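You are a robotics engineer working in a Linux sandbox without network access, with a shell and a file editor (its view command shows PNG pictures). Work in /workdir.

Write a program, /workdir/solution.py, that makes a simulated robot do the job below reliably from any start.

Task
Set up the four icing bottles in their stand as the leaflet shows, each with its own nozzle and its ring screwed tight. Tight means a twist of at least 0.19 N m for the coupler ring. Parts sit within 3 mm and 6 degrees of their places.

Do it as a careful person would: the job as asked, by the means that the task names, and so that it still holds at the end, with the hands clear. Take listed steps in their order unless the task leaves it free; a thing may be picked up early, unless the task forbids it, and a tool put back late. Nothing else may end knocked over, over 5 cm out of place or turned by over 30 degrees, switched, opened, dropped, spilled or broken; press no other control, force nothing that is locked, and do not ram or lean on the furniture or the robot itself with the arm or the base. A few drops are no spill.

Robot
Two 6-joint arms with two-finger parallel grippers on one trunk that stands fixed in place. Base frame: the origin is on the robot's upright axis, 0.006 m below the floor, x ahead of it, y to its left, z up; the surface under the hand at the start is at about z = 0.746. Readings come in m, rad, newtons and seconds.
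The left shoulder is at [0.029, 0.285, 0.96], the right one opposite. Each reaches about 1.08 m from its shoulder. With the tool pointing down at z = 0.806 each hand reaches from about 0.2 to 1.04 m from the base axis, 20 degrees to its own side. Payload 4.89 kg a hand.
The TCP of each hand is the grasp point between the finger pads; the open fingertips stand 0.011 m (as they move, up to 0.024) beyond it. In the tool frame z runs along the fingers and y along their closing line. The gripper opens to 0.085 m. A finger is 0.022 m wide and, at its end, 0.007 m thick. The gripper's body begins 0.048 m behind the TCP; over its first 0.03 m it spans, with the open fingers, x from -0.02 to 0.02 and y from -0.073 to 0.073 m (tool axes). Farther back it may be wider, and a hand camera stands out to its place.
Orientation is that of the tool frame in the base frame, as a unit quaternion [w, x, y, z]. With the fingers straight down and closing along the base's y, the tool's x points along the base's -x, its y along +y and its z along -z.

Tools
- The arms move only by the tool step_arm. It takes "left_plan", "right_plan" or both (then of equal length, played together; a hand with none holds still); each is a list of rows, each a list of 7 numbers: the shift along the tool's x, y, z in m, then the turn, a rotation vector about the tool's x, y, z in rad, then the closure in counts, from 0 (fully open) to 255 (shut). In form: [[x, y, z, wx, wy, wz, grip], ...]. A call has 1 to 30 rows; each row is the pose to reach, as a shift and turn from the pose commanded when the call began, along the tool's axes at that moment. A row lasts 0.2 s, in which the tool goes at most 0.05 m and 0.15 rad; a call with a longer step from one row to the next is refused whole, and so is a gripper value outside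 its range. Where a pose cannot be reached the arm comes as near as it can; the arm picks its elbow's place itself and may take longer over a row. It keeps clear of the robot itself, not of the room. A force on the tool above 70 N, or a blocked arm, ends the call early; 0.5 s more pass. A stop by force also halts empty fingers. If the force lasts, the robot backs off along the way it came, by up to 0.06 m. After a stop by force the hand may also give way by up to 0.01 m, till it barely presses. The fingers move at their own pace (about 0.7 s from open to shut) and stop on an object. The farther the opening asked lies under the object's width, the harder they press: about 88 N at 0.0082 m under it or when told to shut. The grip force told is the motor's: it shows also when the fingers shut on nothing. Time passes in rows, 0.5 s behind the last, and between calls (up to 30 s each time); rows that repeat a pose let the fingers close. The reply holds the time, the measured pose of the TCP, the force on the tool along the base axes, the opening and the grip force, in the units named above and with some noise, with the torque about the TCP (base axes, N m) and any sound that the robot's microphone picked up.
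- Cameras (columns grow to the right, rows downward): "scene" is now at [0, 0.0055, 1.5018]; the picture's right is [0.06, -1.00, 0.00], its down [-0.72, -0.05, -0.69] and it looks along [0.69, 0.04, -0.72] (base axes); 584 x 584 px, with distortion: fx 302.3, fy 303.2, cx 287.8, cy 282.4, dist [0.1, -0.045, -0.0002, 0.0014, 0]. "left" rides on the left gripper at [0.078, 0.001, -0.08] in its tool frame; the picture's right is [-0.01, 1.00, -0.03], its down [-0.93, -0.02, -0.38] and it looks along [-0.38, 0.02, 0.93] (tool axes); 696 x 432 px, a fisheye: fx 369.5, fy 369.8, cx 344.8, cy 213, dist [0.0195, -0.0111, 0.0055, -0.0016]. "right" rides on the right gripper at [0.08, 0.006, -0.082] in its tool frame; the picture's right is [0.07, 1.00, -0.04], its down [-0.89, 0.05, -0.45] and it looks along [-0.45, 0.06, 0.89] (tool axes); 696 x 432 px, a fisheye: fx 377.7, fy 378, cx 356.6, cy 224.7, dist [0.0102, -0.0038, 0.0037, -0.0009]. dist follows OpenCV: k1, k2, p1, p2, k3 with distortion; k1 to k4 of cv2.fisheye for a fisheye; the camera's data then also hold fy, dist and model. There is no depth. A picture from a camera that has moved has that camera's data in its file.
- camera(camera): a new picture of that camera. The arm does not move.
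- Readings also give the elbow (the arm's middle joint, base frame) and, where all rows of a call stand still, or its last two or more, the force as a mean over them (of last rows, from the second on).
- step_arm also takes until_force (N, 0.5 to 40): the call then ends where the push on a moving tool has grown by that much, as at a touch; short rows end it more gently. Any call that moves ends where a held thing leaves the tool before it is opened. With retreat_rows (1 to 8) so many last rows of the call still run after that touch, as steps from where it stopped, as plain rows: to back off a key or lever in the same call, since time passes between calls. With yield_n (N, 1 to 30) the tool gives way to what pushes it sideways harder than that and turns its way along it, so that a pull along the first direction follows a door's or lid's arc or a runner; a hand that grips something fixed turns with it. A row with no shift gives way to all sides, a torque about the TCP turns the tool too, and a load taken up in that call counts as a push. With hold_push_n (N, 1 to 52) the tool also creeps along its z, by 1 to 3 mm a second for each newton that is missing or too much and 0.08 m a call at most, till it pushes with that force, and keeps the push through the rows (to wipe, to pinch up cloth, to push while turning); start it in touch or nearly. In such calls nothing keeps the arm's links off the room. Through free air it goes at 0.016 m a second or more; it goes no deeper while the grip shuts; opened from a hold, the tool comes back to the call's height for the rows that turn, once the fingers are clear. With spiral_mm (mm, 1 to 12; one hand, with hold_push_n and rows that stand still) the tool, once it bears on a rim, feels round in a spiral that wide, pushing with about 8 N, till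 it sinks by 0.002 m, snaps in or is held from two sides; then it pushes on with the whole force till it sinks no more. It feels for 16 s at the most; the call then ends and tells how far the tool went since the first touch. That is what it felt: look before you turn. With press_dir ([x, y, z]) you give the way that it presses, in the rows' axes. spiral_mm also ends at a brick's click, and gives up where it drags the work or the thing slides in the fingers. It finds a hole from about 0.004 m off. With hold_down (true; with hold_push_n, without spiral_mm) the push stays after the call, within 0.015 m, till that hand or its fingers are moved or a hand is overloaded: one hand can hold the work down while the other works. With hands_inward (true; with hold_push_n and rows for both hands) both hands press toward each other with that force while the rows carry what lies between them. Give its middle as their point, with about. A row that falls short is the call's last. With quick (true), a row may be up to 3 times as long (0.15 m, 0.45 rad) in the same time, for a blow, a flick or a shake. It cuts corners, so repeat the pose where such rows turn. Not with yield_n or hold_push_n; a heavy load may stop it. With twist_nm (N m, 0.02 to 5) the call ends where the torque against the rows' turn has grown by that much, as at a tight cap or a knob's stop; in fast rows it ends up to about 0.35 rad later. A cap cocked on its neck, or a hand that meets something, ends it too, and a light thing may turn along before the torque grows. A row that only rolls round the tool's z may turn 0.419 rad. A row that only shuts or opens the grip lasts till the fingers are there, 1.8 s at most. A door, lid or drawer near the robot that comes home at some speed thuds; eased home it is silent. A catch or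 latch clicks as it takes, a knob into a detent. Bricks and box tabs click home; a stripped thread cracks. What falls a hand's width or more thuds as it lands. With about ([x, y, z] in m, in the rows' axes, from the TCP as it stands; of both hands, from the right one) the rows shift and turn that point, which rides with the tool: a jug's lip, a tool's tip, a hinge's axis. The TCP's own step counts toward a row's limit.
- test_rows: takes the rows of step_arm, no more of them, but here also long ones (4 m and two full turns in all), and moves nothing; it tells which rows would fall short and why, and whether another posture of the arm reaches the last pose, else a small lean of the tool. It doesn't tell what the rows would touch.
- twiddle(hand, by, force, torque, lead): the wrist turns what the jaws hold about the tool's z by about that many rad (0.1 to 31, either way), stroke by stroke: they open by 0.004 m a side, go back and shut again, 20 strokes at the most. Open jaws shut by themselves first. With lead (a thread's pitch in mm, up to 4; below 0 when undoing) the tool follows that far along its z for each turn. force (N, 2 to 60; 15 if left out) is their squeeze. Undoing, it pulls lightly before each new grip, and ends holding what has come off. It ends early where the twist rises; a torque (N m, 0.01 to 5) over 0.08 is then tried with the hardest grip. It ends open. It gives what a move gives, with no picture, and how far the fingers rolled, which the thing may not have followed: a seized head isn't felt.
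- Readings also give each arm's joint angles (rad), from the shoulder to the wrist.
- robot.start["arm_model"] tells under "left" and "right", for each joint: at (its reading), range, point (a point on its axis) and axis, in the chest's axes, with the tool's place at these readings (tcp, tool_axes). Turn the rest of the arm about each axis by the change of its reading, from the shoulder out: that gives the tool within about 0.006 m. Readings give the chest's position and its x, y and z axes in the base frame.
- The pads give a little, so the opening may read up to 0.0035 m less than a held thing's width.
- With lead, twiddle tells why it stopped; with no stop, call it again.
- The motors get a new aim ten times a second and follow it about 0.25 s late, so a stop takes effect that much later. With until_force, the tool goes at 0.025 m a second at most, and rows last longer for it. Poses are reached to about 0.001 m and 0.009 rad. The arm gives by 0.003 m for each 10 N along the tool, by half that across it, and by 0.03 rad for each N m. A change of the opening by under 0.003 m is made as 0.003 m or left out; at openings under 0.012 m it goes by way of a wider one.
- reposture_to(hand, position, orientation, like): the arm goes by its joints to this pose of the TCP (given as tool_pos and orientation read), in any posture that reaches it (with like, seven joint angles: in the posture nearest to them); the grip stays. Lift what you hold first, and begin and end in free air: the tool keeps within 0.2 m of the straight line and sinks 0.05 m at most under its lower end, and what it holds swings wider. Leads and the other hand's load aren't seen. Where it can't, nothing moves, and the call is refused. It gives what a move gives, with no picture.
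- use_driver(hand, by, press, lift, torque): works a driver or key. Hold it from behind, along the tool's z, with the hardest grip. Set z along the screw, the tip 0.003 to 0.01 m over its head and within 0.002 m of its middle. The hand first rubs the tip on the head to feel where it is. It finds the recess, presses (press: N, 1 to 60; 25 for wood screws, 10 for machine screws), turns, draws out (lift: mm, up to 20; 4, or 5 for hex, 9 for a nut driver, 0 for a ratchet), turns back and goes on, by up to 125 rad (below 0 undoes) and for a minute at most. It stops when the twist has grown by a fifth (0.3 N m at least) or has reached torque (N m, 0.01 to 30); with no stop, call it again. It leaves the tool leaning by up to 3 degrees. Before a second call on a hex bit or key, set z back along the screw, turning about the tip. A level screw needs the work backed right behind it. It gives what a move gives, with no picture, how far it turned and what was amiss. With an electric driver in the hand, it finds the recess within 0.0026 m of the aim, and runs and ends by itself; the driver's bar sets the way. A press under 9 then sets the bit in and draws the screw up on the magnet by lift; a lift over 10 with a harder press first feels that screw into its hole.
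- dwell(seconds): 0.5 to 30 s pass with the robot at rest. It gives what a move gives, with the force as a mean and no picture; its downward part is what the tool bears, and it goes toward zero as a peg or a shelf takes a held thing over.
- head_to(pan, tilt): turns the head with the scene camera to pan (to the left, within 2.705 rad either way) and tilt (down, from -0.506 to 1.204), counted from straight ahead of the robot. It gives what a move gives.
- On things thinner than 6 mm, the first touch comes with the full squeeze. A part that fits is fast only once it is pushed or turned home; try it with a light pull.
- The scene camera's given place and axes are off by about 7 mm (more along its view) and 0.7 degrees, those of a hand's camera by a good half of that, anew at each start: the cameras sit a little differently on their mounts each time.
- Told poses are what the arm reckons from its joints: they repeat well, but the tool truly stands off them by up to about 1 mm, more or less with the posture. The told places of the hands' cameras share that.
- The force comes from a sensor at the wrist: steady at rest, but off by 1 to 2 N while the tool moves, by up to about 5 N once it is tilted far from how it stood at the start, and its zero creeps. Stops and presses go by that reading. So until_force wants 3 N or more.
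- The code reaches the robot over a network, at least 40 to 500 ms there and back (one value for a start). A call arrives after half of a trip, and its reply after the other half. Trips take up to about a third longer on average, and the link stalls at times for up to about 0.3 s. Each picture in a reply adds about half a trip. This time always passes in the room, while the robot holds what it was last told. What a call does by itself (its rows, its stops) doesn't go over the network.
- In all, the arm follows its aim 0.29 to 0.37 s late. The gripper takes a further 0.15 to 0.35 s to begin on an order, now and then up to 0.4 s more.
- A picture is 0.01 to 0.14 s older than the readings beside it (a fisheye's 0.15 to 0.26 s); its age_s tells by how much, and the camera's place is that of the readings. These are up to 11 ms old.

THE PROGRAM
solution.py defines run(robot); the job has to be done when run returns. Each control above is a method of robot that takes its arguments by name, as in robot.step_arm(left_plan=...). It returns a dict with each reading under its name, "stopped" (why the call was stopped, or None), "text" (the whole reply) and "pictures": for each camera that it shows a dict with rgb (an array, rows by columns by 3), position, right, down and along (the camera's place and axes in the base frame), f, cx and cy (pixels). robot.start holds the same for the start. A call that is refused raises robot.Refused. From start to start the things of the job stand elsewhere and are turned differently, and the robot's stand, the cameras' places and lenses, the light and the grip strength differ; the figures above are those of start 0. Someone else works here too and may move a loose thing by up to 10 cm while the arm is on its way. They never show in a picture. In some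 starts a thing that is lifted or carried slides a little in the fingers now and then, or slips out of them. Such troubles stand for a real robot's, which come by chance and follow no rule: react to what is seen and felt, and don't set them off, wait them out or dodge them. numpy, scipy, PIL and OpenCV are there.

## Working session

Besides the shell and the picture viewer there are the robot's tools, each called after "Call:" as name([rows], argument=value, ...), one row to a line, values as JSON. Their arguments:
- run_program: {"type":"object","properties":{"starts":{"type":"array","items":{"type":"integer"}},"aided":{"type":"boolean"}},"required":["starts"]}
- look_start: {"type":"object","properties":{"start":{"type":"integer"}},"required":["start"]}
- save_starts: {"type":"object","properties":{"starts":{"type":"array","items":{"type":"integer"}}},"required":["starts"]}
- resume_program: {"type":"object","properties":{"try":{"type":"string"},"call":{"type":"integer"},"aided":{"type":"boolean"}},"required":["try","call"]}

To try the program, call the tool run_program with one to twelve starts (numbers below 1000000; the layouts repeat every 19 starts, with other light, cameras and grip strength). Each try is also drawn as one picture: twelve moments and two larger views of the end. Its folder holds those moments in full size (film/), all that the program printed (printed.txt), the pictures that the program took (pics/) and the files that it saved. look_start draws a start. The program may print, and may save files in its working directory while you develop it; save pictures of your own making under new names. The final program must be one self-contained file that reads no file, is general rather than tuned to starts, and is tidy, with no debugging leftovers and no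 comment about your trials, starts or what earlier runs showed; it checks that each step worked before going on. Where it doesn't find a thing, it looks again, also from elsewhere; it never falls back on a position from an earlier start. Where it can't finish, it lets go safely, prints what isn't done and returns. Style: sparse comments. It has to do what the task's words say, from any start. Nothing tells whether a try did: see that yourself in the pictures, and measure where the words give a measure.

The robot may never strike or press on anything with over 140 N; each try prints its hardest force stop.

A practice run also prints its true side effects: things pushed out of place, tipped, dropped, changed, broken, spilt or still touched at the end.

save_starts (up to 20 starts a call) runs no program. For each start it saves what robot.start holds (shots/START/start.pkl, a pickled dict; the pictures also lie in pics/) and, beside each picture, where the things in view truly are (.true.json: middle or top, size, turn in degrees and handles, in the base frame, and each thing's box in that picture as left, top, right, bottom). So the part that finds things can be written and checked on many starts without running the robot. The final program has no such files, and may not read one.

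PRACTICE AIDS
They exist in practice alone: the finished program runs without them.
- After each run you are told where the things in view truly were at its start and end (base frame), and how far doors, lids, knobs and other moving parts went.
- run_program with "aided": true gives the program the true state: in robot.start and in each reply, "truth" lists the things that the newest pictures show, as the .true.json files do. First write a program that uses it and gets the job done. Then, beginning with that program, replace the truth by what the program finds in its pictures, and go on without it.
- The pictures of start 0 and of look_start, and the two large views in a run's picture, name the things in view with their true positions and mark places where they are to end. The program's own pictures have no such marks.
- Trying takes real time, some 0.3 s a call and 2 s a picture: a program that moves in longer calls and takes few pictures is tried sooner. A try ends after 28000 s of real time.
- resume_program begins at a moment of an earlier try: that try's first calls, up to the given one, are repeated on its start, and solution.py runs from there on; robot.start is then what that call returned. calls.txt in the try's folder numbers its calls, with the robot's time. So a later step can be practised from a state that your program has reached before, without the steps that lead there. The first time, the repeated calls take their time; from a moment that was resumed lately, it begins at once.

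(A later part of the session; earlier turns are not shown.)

```bash
cd /workdir && ls -la . dev v runs 2>/dev/null | head -150 && wc -l dev/p*_*.py && cat build.sh
```

```text
.:
total 140
drwxr-xr-x  9 agent agent  4096 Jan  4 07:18 .
drwxr-xr-x 22 root  root   4096 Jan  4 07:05 ..
-rw-r--r--  1 agent agent    37 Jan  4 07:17 .gitignore
drwxr-xr-x  2 agent agent  4096 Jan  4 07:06 __pycache__
-rwxr-xr-x  1 agent agent   164 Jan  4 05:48 build.sh
drwxr-xr-x  2 agent agent  4096 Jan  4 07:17 dev
-rw-r--r--  1 agent agent  2718 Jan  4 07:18 dv.py
-rw-r--r--  1 agent agent   236 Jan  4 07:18 ed.py
-rw-r--r--  1 agent agent  1837 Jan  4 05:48 fake.py
drwxr-xr-x  2 agent agent  4096 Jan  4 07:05 pics
drwxr-xr-x 26 agent agent  4096 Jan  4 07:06 runs
drwxr-xr-x 40 agent agent  4096 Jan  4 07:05 shots
-rw-r--r--  1 agent agent 41637 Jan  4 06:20 solution.py
drwxr-xr-x  3 agent agent  4096 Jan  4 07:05 start0
-rw-r--r--  1 agent agent   900 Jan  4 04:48 survey.py
-rw-r--r--  1 agent agent  1545 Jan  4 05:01 t1.py
-rw-r--r--  1 agent agent  1027 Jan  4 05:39 t2.py
-rw-r--r--  1 agent agent   855 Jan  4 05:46 t3.py
-rw-r--r--  1 agent agent  1132 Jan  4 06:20 t4.py
-rw-r--r--  1 agent agent   582 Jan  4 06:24 t5.py
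-rw-r--r--  1 agent agent  2221 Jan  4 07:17 t6.py
-rw-r--r--  1 agent agent  1143 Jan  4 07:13 t7.py
-rw-r--r--  1 agent agent  1102 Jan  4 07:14 t8.py
drwxr-xr-x  2 agent agent  4096 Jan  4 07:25 v

dev:
total 116
drwxr-xr-x 2 agent agent  4096 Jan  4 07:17 .
drwxr-xr-x 9 agent agent  4096 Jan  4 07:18 ..
-rw-r--r-- 1 agent agent  1256 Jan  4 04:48 base0.py
-rw-r--r-- 1 agent agent  6985 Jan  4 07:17 p1_core.py
-rw-r--r-- 1 agent agent  3782 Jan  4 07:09 p2_fit.py
-rw-r--r-- 1 agent agent 10088 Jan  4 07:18 p3_shapes.py
-rw-r--r-- 1 agent agent  4556 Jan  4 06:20 p4_find.py
-rw-r--r-- 1 agent agent  8226 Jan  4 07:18 p5_parts.py
-rw-r--r-- 1 agent agent  8292 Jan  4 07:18 p6_arm.py
-rw-r--r-- 1 agent agent 11130 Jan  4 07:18 p7_world.py
-rw-r--r-- 1 agent agent  5442 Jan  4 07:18 p8_plan.py
-rw-r--r-- 1 agent agent 21407 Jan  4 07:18 p9_job.py
-rw-r--r-- 1 agent agent  1753 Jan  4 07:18 z_rec.py

runs:
total 104
drwxr-xr-x 26 agent agent 4096 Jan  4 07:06 .
drwxr-xr-x  9 agent agent 4096 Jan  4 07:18 ..
drwxr-xr-x  3 agent agent 4096 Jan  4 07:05 002_start1
drwxr-xr-x  2 agent agent 4096 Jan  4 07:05 003_start0
drwxr-xr-x  2 agent agent 4096 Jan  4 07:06 005_start0
drwxr-xr-x  2 agent agent 4096 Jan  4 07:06 006_start0
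drwxr-xr-x  2 agent agent 4096 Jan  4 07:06 007_start0
drwxr-xr-x  2 agent agent 4096 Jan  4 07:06 008_start2
drwxr-xr-x  2 agent agent 4096 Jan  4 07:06 008_start4
drwxr-xr-x  2 agent agent 4096 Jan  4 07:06 009_start38
drwxr-xr-x  2 agent agent 4096 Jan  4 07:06 009_start39
drwxr-xr-x  2 agent agent 4096 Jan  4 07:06 009_start41
drwxr-xr-x  2 agent agent 4096 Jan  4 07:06 009_start43
drwxr-xr-x  2 agent agent 4096 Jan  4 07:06 009_start44
drwxr-xr-x  2 agent agent 4096 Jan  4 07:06 009_start45
drwxr-xr-x  2 agent agent 4096 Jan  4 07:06 009_start46
drwxr-xr-x  2 agent agent 4096 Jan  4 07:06 009_start47
drwxr-xr-x  2 agent agent 4096 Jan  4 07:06 009_start48
drwxr-xr-x  2 agent agent 4096 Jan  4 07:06 009_start49
drwxr-xr-x  2 agent agent 4096 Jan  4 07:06 009_start50
drwxr-xr-x  2 agent agent 4096 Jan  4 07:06 009_start51
drwxr-xr-x  2 agent agent 4096 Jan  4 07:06 010_start52
drwxr-xr-x  2 agent agent 4096 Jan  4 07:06 010_start53
drwxr-xr-x  2 agent agent 4096 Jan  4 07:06 010_start54
drwxr-xr-x  2 agent agent 4096 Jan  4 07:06 010_start55
drwxr-xr-x  2 agent agent 4096 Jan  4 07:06 010_start56

v:
total 56536
drwxr-xr-x 2 agent agent    4096 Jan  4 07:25 .
drwxr-xr-x 9 agent agent    4096 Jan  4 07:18 ..
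-rw-r--r-- 1 agent agent 1331956 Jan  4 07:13 a.png
-rw-r--r-- 1 agent agent 1202355 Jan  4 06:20 b.png
-rw-r--r-- 1 agent agent     176 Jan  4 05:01 ml.npy
-rw-r--r-- 1 agent agent     176 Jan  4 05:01 mr.npy
-rw-r--r-- 1 agent agent  106334 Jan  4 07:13 res0.pkl
-rw-r--r-- 1 agent agent   95757 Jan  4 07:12 res1.pkl
-rw-r--r-- 1 agent agent 2515759 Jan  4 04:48 sc0.png
-rw-r--r-- 1 agent agent 2633070 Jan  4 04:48 sc12.png
-rw-r--r-- 1 agent agent 1931991 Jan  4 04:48 sc16.png
-rw-r--r-- 1 agent agent 2731475 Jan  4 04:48 sc4.png
-rw-r--r-- 1 agent agent 2732114 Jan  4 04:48 sc8.png
-rw-r--r-- 1 agent agent 2837031 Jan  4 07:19 world2.pkl
-rw-r--r-- 1 agent agent 2837141 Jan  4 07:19 world38.pkl
-rw-r--r-- 1 agent agent 2837268 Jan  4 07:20 world39.pkl
-rw-r--r-- 1 agent agent 2837149 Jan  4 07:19 world4.pkl
-rw-r--r-- 1 agent agent 2837037 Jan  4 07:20 world41.pkl
-rw-r--r-- 1 agent agent 2837280 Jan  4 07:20 world43.pkl
-rw-r--r-- 1 agent agent 2837157 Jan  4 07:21 world44.pkl
-rw-r--r-- 1 agent agent 2837160 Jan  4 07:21 world45.pkl
-rw-r--r-- 1 agent agent 2837150 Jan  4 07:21 world46.pkl
-rw-r--r-- 1 agent agent 2837165 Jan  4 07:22 world47.pkl
-rw-r--r-- 1 agent agent 2837023 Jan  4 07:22 world48.pkl
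-rw-r--r-- 1 agent agent 2837147 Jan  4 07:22 world49.pkl
-rw-r--r-- 1 agent agent 2837153 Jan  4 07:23 world51.pkl
-rw-r--r-- 1 agent agent 2837154 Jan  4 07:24 world53.pkl
-rw-r--r-- 1 agent agent 2837267 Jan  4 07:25 world55.pkl
  201 dev/p1_core.py
   73 dev/p2_fit.py
  181 dev/p3_shapes.py
   93 dev/p4_find.py
  180 dev/p5_parts.py
  190 dev/p6_arm.py
  202 dev/p7_world.py
  100 dev/p8_plan.py
  446 dev/p9_job.py
 1666 total
#!/bin/sh
cd /workdir
cat dev/p[0-9]*_*.py > solution.py
[ "$1" = final ] || cat dev/z_rec.py >> solution.py
python3 -m py_compile solution.py && wc -l solution.py
```

```bash
cd /workdir && cat dev/p1_core.py dev/p2_fit.py dev/p3_shapes.py
```

```text
"""Sets up four icing bottles: bottles into the stand, nozzles on, rings screwed tight."""
import itertools
from collections import namedtuple
from functools import cached_property

import cv2
import numpy as np
from scipy.optimize import linear_sum_assignment
from scipy.spatial.transform import Rotation

UP = np.array([0.0, 0.0, 1.0])
DOWN = np.diag([-1.0, 1.0, -1.0])


def vec(*values):
    return np.array(values, float)


def norm(v):
    return np.linalg.norm(v, axis=-1)


def unit(v):
    return v / np.maximum(norm(v), 1e-12)[..., None]


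def turn(rotvec):
    return cv2.Rodrigues(np.asarray(rotvec, float))[0]


def rotvec(R):
    return Rotation.from_matrix(R).as_rotvec()


def yawed(angle):
    return turn(UP * angle)


def heading(v):
    return np.arctan2(v[1], v[0])


def level(angle):
    return vec(np.cos(angle), np.sin(angle), 0)


def wrap(angle, period=2 * np.pi):
    return (angle + period / 2) % period - period / 2


def between(a, b):
    return np.arctan2(norm(np.cross(a, b)), a @ b)


def swing(a, b):
    """The shortest rotation that takes direction a to direction b."""
    cross = np.cross(a, b)
    if norm(cross) < 1e-9:
        return np.eye(3) if a @ b > 0 else turn(np.pi * frame_along(a)[:, 0])
    return turn(unit(cross) * between(a, b))


def frame_along(axis):
    x = unit(np.cross(np.eye(3)[np.argmin(np.abs(axis))], axis))
    return np.stack([x, np.cross(axis, x), axis], 1)


def grid(xs, ys, step):
    return vec(*itertools.product(*(np.arange(low, high + step / 2, step) for low, high in (xs, ys)), [0]))


class Pose:
    def __init__(self, p, R):
        self.p, self.R = np.array(p, float), np.array(R, float)

    def __matmul__(self, other):
        return Pose(self.p + self.R @ other.p, self.R @ other.R)

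    def inverse(self):
        return Pose(-self.R.T @ self.p, self.R.T)

    def place(self, points):
        return self.p + points @ self.R.T

    def local(self, points):
        return (points - self.p) @ self.R

    def shifted(self, by):
        return Pose(self.p + by, self.R)

    def spun(self, angle):
        return Pose(self.p, self.R @ yawed(angle))

    def backed(self, distance):
        return self.shifted(-distance * self.axis)

    @property
    def axis(self):
        return self.R[:, 2]

    @property
    def yaw(self):
        return heading(self.R[:, 0])

    @property
    def tilt(self):
        return between(self.axis, UP)


class View:
    """A picture and its camera. `mount` is the camera's shared correction: shift and turn in its own axes."""

    def __init__(self, picture, mount, white=200.0):
        self.rgb = np.ascontiguousarray(picture["rgb"])
        self.image = cv2.GaussianBlur(self.rgb.astype(np.float32), (0, 0), 0.8)
        self.size = vec(self.rgb.shape[1], self.rgb.shape[0])
        self.told_eye = np.array(picture["position"], float)
        u, _, vt = np.linalg.svd(np.stack([picture[k] for k in ("right", "down", "along")], 1))
        self.told_axes = u @ vt
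        self.f = vec(picture["f"], picture.get("fy", picture["f"]))
        self.c = vec(picture["cx"], picture["cy"])
        self.dist = np.array(picture.get("dist", np.zeros(5)), float)
        self.fisheye = picture.get("model") == "fisheye"
        self.mount, self.white = mount, white
        self.free = np.ones(self.rgb.shape[:2], np.uint8)

    def block(self, points, margin):
        hull = cv2.convexHull(np.round(self.project(points)).astype(np.int32))
        cv2.fillConvexPoly(self.free, hull, 0)
        cv2.polylines(self.free, [hull], True, 0, 2 * margin + 1)

    @property
    def eye(self):
        return self.told_eye + self.told_axes @ self.mount[:3]

    @property
    def axes(self):
        return self.told_axes @ turn(self.mount[3:])

    def project(self, points):
        q = (points - self.eye) @ self.axes
        x, y, z = q[..., 0], q[..., 1], q[..., 2]
        k = self.dist
        if self.fisheye:
            r = np.maximum(np.hypot(x, y), 1e-9)
            t = np.minimum(np.arctan2(r, z), 1.5)
            t2 = t * t
            scale = t * (1 + t2 * (k[0] + t2 * (k[1] + t2 * (k[2] + t2 * k[3])))) / r
            x, y = x * scale, y * scale
        else:
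            x, y = x / np.maximum(z, 1e-3), y / np.maximum(z, 1e-3)
            r2 = np.minimum(x * x + y * y, 2.5)
            scale = 1 + r2 * (k[0] + r2 * (k[1] + r2 * k[4]))
            x, y = (x * scale + 2 * k[2] * x * y + k[3] * (r2 + 2 * x * x),
                    y * scale + k[2] * (r2 + 2 * y * y) + 2 * k[3] * x * y)
        return np.stack([x, y], -1) * self.f + self.c

    def rays(self, pixels):
        m = (np.asarray(pixels, float) - self.c) / self.f
        k = self.dist
        r = np.maximum(norm(m), 1e-9)
        t = r.copy()
        for _ in range(8):
            t2 = t * t
            if self.fisheye:
                t = r / (1 + t2 * (k[0] + t2 * (k[1] + t2 * (k[2] + t2 * k[3]))))
            else:
                t2 = np.minimum(t2, 2.5)
                t = r / (1 + t2 * (k[0] + t2 * (k[1] + t2 * k[4])))
        if not self.fisheye:
            t = np.arctan(t)
        return np.concatenate([m * (np.sin(t) / r)[..., None], np.cos(t)[..., None]], -1) @ self.axes.T

    def on_plane(self, pixels, z):
        d = self.rays(pixels)
        return self.eye + d * ((z - self.eye[2]) / np.minimum(d[..., 2], -1e-3))[..., None]

    def shows(self, pixels, margin=3):
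        inside = np.all((pixels >= margin) & (pixels <= self.size - 1 - margin), -1)
        u = np.clip(pixels, 0, self.size - 1).astype(int)
        return inside & (self.free[u[..., 1], u[..., 0]] > 0)

    def sample(self, pixels, image=None):
        image = self.image if image is None else image
        flat = np.asarray(pixels, np.float32).reshape(-1, 2)
        padded = np.zeros((-(-max(len(flat), 1) // 1024) * 1024, 2), np.float32)
        padded[:len(flat)] = flat
        out = cv2.remap(image, padded.reshape(-1, 1024, 2), None, cv2.INTER_LINEAR, borderMode=cv2.BORDER_REPLICATE)
        return out.reshape(len(padded), -1)[:len(flat)].reshape(np.shape(pixels)[:-1] + image.shape[2:])

    @cached_property
    def edges(self):
        """For each of eight directions, how clearly an edge with that normal lies near each pixel."""
        smooth = cv2.GaussianBlur(np.log(self.image + 30), (0, 0), 0.8)
        g = cv2.Sobel(smooth, -1, 1, 0) + 1j * cv2.Sobel(smooth, -1, 0, 1)
        tensor = cv2.GaussianBlur((g * g).mean(-1).view(np.float32).reshape(*g.shape[:2], 2), (0, 0), 0.8)
        size, angle = np.sqrt(norm(tensor)) / 8, np.arctan2(tensor[..., 1], tensor[..., 0]) / 2
        clear = np.clip((size - 0.004) / 0.014, 0, 1) * (size > 0.6 * cv2.dilate(size, np.ones((5, 5))))
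        spread = cv2.getStructuringElement(cv2.MORPH_ELLIPSE, (5, 5))
        maps = [cv2.GaussianBlur(cv2.dilate(clear * np.cos(angle - k * np.pi / 8) ** 8, spread), (0, 0), 1) for k in range(8)]
        return np.where(self.free[..., None] > 0, np.stack(maps, -1), 0.3).astype(np.float32)


# Edge fitting. An outline is (points, tangents, sign, used): the thing lies to the left of the tangent as the
# camera sees it; sign is 1 where it is the brighter side, -1 where it is the darker one, 0 where either may be.

def outline_pixels(view, points, tangents):
    pixels = view.project(points)
    along = unit(view.project(points + 1e-4 * tangents) - pixels)
    return pixels, np.stack([along[..., 1], -along[..., 0]], -1)


def edge_strength(step, sign):
    return np.where(sign == 0, norm(step) / np.sqrt(3), sign * step.mean(-1))


def find_edges(view, pixels, normals, sign, reach):
    """Offset of the best edge along each normal, and its strength."""
    offsets = np.arange(-reach - 1.5, reach + 1.6, 0.5)
    line = pixels[:, None] + offsets[:, None] * normals[:, None]
    side = 1.2 * np.stack([-normals[:, 1], normals[:, 0]], -1)[:, None]
    profile = (view.sample(line) + view.sample(line + side) + view.sample(line - side)) / 3
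    strength = edge_strength(profile[:, 4:] - profile[:, :-4], sign[:, None])
    inner = strength[:, 1:-1]
    peak = (inner >= strength[:, :-2]) & (inner > strength[:, 2:]) & (inner > 0)
    merit = np.where(peak, np.sqrt(np.maximum(inner, 0)) * np.exp(-0.5 * (offsets[3:-3] / reach) ** 2), 0)
    best, i = merit.argmax(1), np.arange(len(pixels))
    a, b, c = (strength[i, best + k] for k in range(3))
    shift = np.clip(0.5 * (a - c) / np.minimum(a - 2 * b + c, -1e-6), -0.5, 0.5)
    return offsets[3:-3][best] + 0.5 * shift, np.where(merit[i, best] > 0, b, 0)


def fit_edges(outlines, start, sigma, reaches, faint=8.0, centre=None):
    """Adjusts parameters till outlines(x), a list of (view, outline), lies on edges; also gives each view's support."""
    x, sigma = np.array(start, float), np.asarray(sigma, float)
    centre = x.copy() if centre is None else centre
    for reach in reaches:
        seen, normals, offsets, weights = [], [], [], []
        for view, (points, tangents, sign, used) in outlines(x):
            pixels, normal = outline_pixels(view, points, tangents)
            offset, strength = find_edges(view, pixels, normal, sign, reach)
            ok = used & view.shows(pixels)
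            seen.append((pixels, ok, offset, strength))
            normals.append(normal)
            offsets.append(offset)
            weights.append(ok * np.clip(strength / faint - 0.25, 0, 1) ** 2)
        normals, offsets, weights = map(np.concatenate, (normals, offsets, weights))
        here = np.concatenate([s[0] for s in seen])
        J = np.empty((len(here), len(x)))
        for k, step in enumerate(np.diag(sigma * 1e-2)):
            moved = np.concatenate([view.project(o[0]) for view, o in outlines(x + step)])
            J[:, k] = ((moved - here) * normals).sum(1) * 100
        delta, width = np.zeros(len(x)), max(0.7, 0.4 * reach)
        for _ in range(6):
            w = weights / (1 + ((offsets - J @ delta) / width) ** 2) ** 2
            delta = np.linalg.solve((J.T * w) @ J + np.eye(len(x)), (J.T * w) @ offsets + (centre - x) / sigma)
        x = x + delta * sigma
    support = [(((np.abs(offset) < 1.2) & (strength > faint / 2) & ok).sum(), ok.sum()) for _, ok, offset, strength in seen]
    outlines(x)
    return x, np.array(support)


def polygon_outline(corners, spacing, inset):
    points, tangents = [], []
    for a, b in zip(corners, np.roll(corners, -1, 0)):
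        length = norm(b - a)
        s = np.linspace(inset, length - inset, int(length / spacing) + 1)
        points.append(a + s[:, None] * unit(b - a))
        tangents.append(np.tile(unit(b - a), (len(s), 1)))
    return np.vstack(points), np.vstack(tangents)


def rectangle(x, y, half_x, half_y):
    return vec(x, y, 0) + vec([-1, -1, 0], [1, -1, 0], [1, 1, 0], [-1, 1, 0]) * vec(half_x, half_y, 0)


# The things of the job. The leaflet gives the order of the steps and each bottle's pocket and nozzle.

COLOURS = ("blue", "green", "pink", "yellow")
NOZZLES = ("silver", "gold", "black", "red")
LABEL_RGB = vec([70, 125, 210], [100, 175, 95], [240, 140, 195], [240, 225, 100])
TINTS = dict(blue=(0.32, 0.49, 0.66), green=(0.37, 0.54, 0.32), pink=(0.74, 0.42, 0.54), yellow=(0.76, 0.66, 0.27),
             silver=(0.44, 0.46, 0.48), gold=(0.5, 0.43, 0.19), black=(0.12, 0.125, 0.145), red=(0.6, 0.19, 0.19),
             white=(0.53, 0.54, 0.56))
TABLE_GUESS = 0.742
STAND_HEIGHT, POCKET_FLOOR, POCKET_HALF, POCKET_Y = 0.04, 0.012, 0.02175, 0.013
POCKET_PITCH = 0.07
POCKET_X = POCKET_PITCH * (np.arange(4) - 1.5)
PAN_FLOOR, PAN_RIM, PEG_TOP = 0.004, 0.014, 0.023
PAN_HALF, MAT_HALF, MAT_AT = vec(0.115, 0.16), vec(0.08, 0.12), vec(-0.02, -0.025)
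PEGS = vec(*itertools.product((-0.06, 0.02), (0.06, 0, -0.06, -0.115)))
BOTTLE_HALF, BOTTLE_CORNER, BODY_TOP, NECK_TOP, BOTTLE_TOP = 0.021, 0.0095, 0.078, 0.11, 0.12
RING_START, RING_HOME, THREAD_PITCH = 0.107, 0.098, 3.0
TIGHT, TWIST = 0.19, 0.26
TEMPLATE_STEP = 6


def box_distance(points, centre, half):
    q = np.abs(points - centre) - half
    return norm(np.maximum(q, 0)) + np.minimum(q.max(-1), 0)


def prism_distance(sideways, z, low, high):
    upward = np.maximum(low - z, z - high)
    return np.hypot(np.maximum(sideways, 0), np.maximum(upward, 0)) + np.minimum(np.maximum(sideways, upward), 0)


class Lathe:
    """A solid of revolution, given as (height, radius) from its base up; marks are (height, radius, sign) circles."""

    def __init__(self, profile, marks=(), sign=0, count=40):
        self.z, self.r = np.array(profile, float).T / 1000
        self.marks = [(z / 1000, r / 1000, s) for z, r, s in marks]
        self.sign, self.count = sign, count
        self.height, self.radius = self.z[-1], self.r.max()

    def radius_at(self, z):
        return np.interp(z, self.z + 1e-7 * np.arange(len(self.z)), self.r, left=-1, right=-1)

    def hides(self, points, eye, margin=0.0):
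        """Which points, in the solid's own axes, it covers from the eye."""
        along = unit(eye - points)[:, None] * np.linspace(0.001, 1.2 * self.height + self.radius, 24)[:, None]
        q = points[:, None] + along
        return (np.hypot(q[..., 0], q[..., 1]) < self.radius_at(q[..., 2]) + margin).any(1)

    def distance(self, points):
        q = np.stack([np.hypot(points[:, 0], points[:, 1]), points[:, 2]], 1)
        corners = np.c_[np.r_[0, self.r, 0], np.r_[self.z[0], self.z, self.z[-1]]]
        sides, offsets = np.diff(corners, axis=0), q[:, None] - corners[:-1]
        along = np.clip((offsets * sides).sum(-1) / (sides ** 2).sum(-1), 0, 1)
        return norm(offsets - along[..., None] * sides).min(1) * np.where(q[:, 0] < self.radius_at(q[:, 1]), -1, 1)

    @cached_property
    def surface(self):
        return vec(*[r * level(a) + z * UP for z, r in zip(self.z, self.r) for a in np.radians(np.arange(0, 360, 30))])

    @cached_property
    def templates(self):
        """Outline points and normals as complex numbers, for each angle between the axis and the line of sight."""
        spots, normals = [], []
        for angle in np.radians(np.clip(np.arange(0, 181, TEMPLATE_STEP), 1, 179)):
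            toward, up = vec(np.sin(angle), 0, np.cos(angle)), vec(-np.cos(angle), 0, np.sin(angle))
            points, tangents, _, used = self.outline(Pose(-self.height / 2 * UP, np.eye(3)), 0.3 * toward)
            pick = np.flatnonzero(used)[np.linspace(0, used.sum() - 1, 32).round().astype(int)]
            flat = up + 1j * np.cross(up, toward)
            spots.append(points[pick] @ flat / (1 - points[pick] @ toward / 0.3))
            normals.append(1j * (tangents[pick] @ flat))
        return np.array(spots, np.complex64), np.array(normals)

    def outline(self, pose, eye):
        base, axis = pose.p, pose.axis
        toward = eye - base
        x = unit(toward - axis * (toward @ axis) + 1e-7 * frame_along(axis)[:, 0])
        frame = np.stack([x, np.cross(axis, x), axis], 1)
        e = toward @ frame
        z, r = np.r_[self.z[0], self.z, self.z[-1]], np.r_[0, self.r, 0]
        dz, dr = np.diff(z), np.diff(r)

        def facing(i, cos):
            return dz[i] * (e[0] * cos - r[i]) - dr[i] * (e[2] - z[i]) > 0

        def circle(height, radius):
            a = np.linspace(0, 2 * np.pi, self.count if radius > 0.0085 else self.count // 2, endpoint=False)
            return (np.stack([radius * np.cos(a), radius * np.sin(a), 0 * a + height], 1),
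                    np.stack([-np.sin(a), np.cos(a), 0 * a], 1), np.cos(a))

        parts = []
        for i in range(1, len(z) - 1):
            if dr[i - 1] * dz[i] - dz[i - 1] * dr[i] > 0.3 * np.hypot(dz[i], dr[i]) * np.hypot(dz[i - 1], dr[i - 1]):
                points, tangents, cos = circle(z[i], r[i])
                below, above = facing(i - 1, cos), facing(i, cos)
                parts.append((points, tangents * np.where(above, 1, -1)[:, None], self.sign, below != above))
            if dz[i] > 0.003 and i < len(z) - 2:
                cos = (r[i] + dr[i] / dz[i] * (e[2] - z[i])) / e[0]
                s = np.linspace(0, 1, 4 if dz[i] < 0.008 else 7 if dz[i] < 0.02 else 15)[:-1]
                s = s + 0.5 / len(s)
                for side in (1, -1):
                    c = np.clip(cos, -1, 1)
                    radial = vec(c, side * np.sqrt(1 - c * c), 0)
                    points = np.outer(r[i] + s * dr[i], radial) + np.outer(z[i] + s * dz[i], UP)
                    tangent = side * unit(dr[i] * radial + dz[i] * UP)
                    parts.append((points, np.tile(tangent, (len(s), 1)), self.sign, np.full(len(s), abs(cos) < 0.98)))
        for height, radius, sign in self.marks:
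            points, tangents, _ = circle(height, radius)
            up = 1 if height > self.z[0] else -1
            parts.append((points, up * tangents, sign, np.full(len(points), up * (e[2] - height) > 0.2 * e[0])))
        points, tangents, used = (np.concatenate([p[k] for p in parts]) for k in (0, 1, 3))
        signs = np.concatenate([np.full(len(p[0]), p[2]) for p in parts])
        used[used] = ~self.hides(points[used], e, -3e-4)
        return base + points @ frame.T, tangents @ frame.T, signs, used


class SquareBottle:
    """A body with rounded corners under a turned neck."""
    height, radius = BOTTLE_TOP, BOTTLE_HALF
    corners = rectangle(0, 0, BOTTLE_HALF - BOTTLE_CORNER, BOTTLE_HALF - BOTTLE_CORNER)
    surface = np.vstack([rectangle(0, 0, half, half) + z * UP
                         for z, half in [(z, BOTTLE_HALF) for z in np.linspace(0, BODY_TOP, 6)] + [(NECK_TOP, 0.01)]])

    @property
    def templates(self):
        return ANY_BOTTLE.templates

    def distance(self, points):
        sideways = box_distance(points[:, :2], 0, BOTTLE_HALF - BOTTLE_CORNER) - BOTTLE_CORNER
        return np.minimum(prism_distance(sideways, points[:, 2], 0, BODY_TOP + 0.006), NECK.distance(points))

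    def hides(self, points, eye, margin=0.0):
        along = unit(eye - points)[:, None] * np.linspace(0.002, 0.2, 50)[:, None]
        return (self.distance((points[:, None] + along).reshape(-1, 3)).reshape(len(points), -1) < margin).any(1)

    def outline(self, pose, eye):
        e, parts = pose.local(eye), []
        for z, side in ((0.002, -1), (BODY_TOP, 1)):
            points, tangents = polygon_outline(rectangle(0, 0, BOTTLE_HALF, BOTTLE_HALF) + z * UP, 0.004, 0.0085)
            outward = np.cross(tangents, UP)
            wall, end = (((e - points) * n).sum(1) > 0 for n in (outward, outward + side * 0.8 * UP))
            parts.append((points, tangents * np.where(end, side, -side)[:, None], wall != end))
        toward = e - self.corners
        for side in (1, -1):
            grazing = heading(toward.T) + side * np.arccos(np.minimum(BOTTLE_CORNER / norm(toward[:, :2]), 1))
            k = (side * wrap(grazing - heading(e))).argmin()
            points = self.corners[k] + BOTTLE_CORNER * level(grazing[k]) + np.outer(np.linspace(0.008, 0.072, 14), UP)
            parts.append((points, np.tile(side * UP, (14, 1)), np.full(14, np.abs(e[:2]).max() > 0.03)))
        points, tangents, used = (np.concatenate([part[k] for part in parts]) for k in range(3))
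        body = pose.place(points), tangents @ pose.R.T, np.zeros(len(points)), used & ~NECK.hides(points, e, 0.001)
        return tuple(np.concatenate(pair) for pair in zip(body, NECK.outline(pose, eye)))


NECK = Lathe([(90, 16.5), (95, 16.5), (95, 13.4), (110, 13.4), (110, 9.6), (116, 9.3), (120, 7.2)], [(120, 5.2, 0)])
BOTTLE = SquareBottle()
ANY_BOTTLE = Lathe([(2, 23), (78, 23), (90, 16.5), (95, 16.5), (95, 13.4), (110, 13.4), (120, 7.2)], [(120, 5.2, 0)])
RING = Lathe([(0, 17.9), (15, 17.9), (16, 17.2)], [(16, 11.8, -1), (0, 14, -1)])
CONES = {name: Lathe([(0, 13.1), (1.5, 13.1), (1.5, 11.5), (12, 10.8), (height, tip)], [(0, 10.3, -1)])
         for name, height, tip in zip(NOZZLES, (42, 39.6, 43.6, 36), (1.7, 5.3, 4.4, 6.1))}
CAPPED = {name: Lathe([(90, 16.5), (95, 16.5), (95, 13.4), *zip(1000 * (NECK_TOP + cone.z[1:]), 1000 * cone.r[1:])])
          for name, cone in CONES.items()}
ANY_CONE = Lathe([(0, 13.1), (1.5, 13.1), (1.5, 11.5), (12, 10.8), (40, 4)])


def flat_outline(pose, polygons):
    """Outline of polygons, given as (corners, spacing, inset, sign), that lie in a pose's plane."""
    parts = [polygon_outline(*polygon[:3]) for polygon in polygons]
    points, tangents = (np.vstack([part[k] for part in parts]) for k in (0, 1))
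    signs = np.concatenate([np.full(len(part[0]), polygon[3]) for part, polygon in zip(parts, polygons)])
    return pose.place(points), tangents @ pose.R.T, signs, np.ones(len(points), bool)


def stand_outline(pose):
    return flat_outline(pose, [(rectangle(0, 0, 0.1502, 0.0502), 0.008, 0.005, 1)]
                        + [(rectangle(x, POCKET_Y, POCKET_HALF, POCKET_HALF)[::-1], 0.006, 0.004, 1) for x in POCKET_X])


def mat_outline(pose):
    return flat_outline(pose, [(rectangle(*MAT_AT, *MAT_HALF), 0.006, 0.004, 0)])
```

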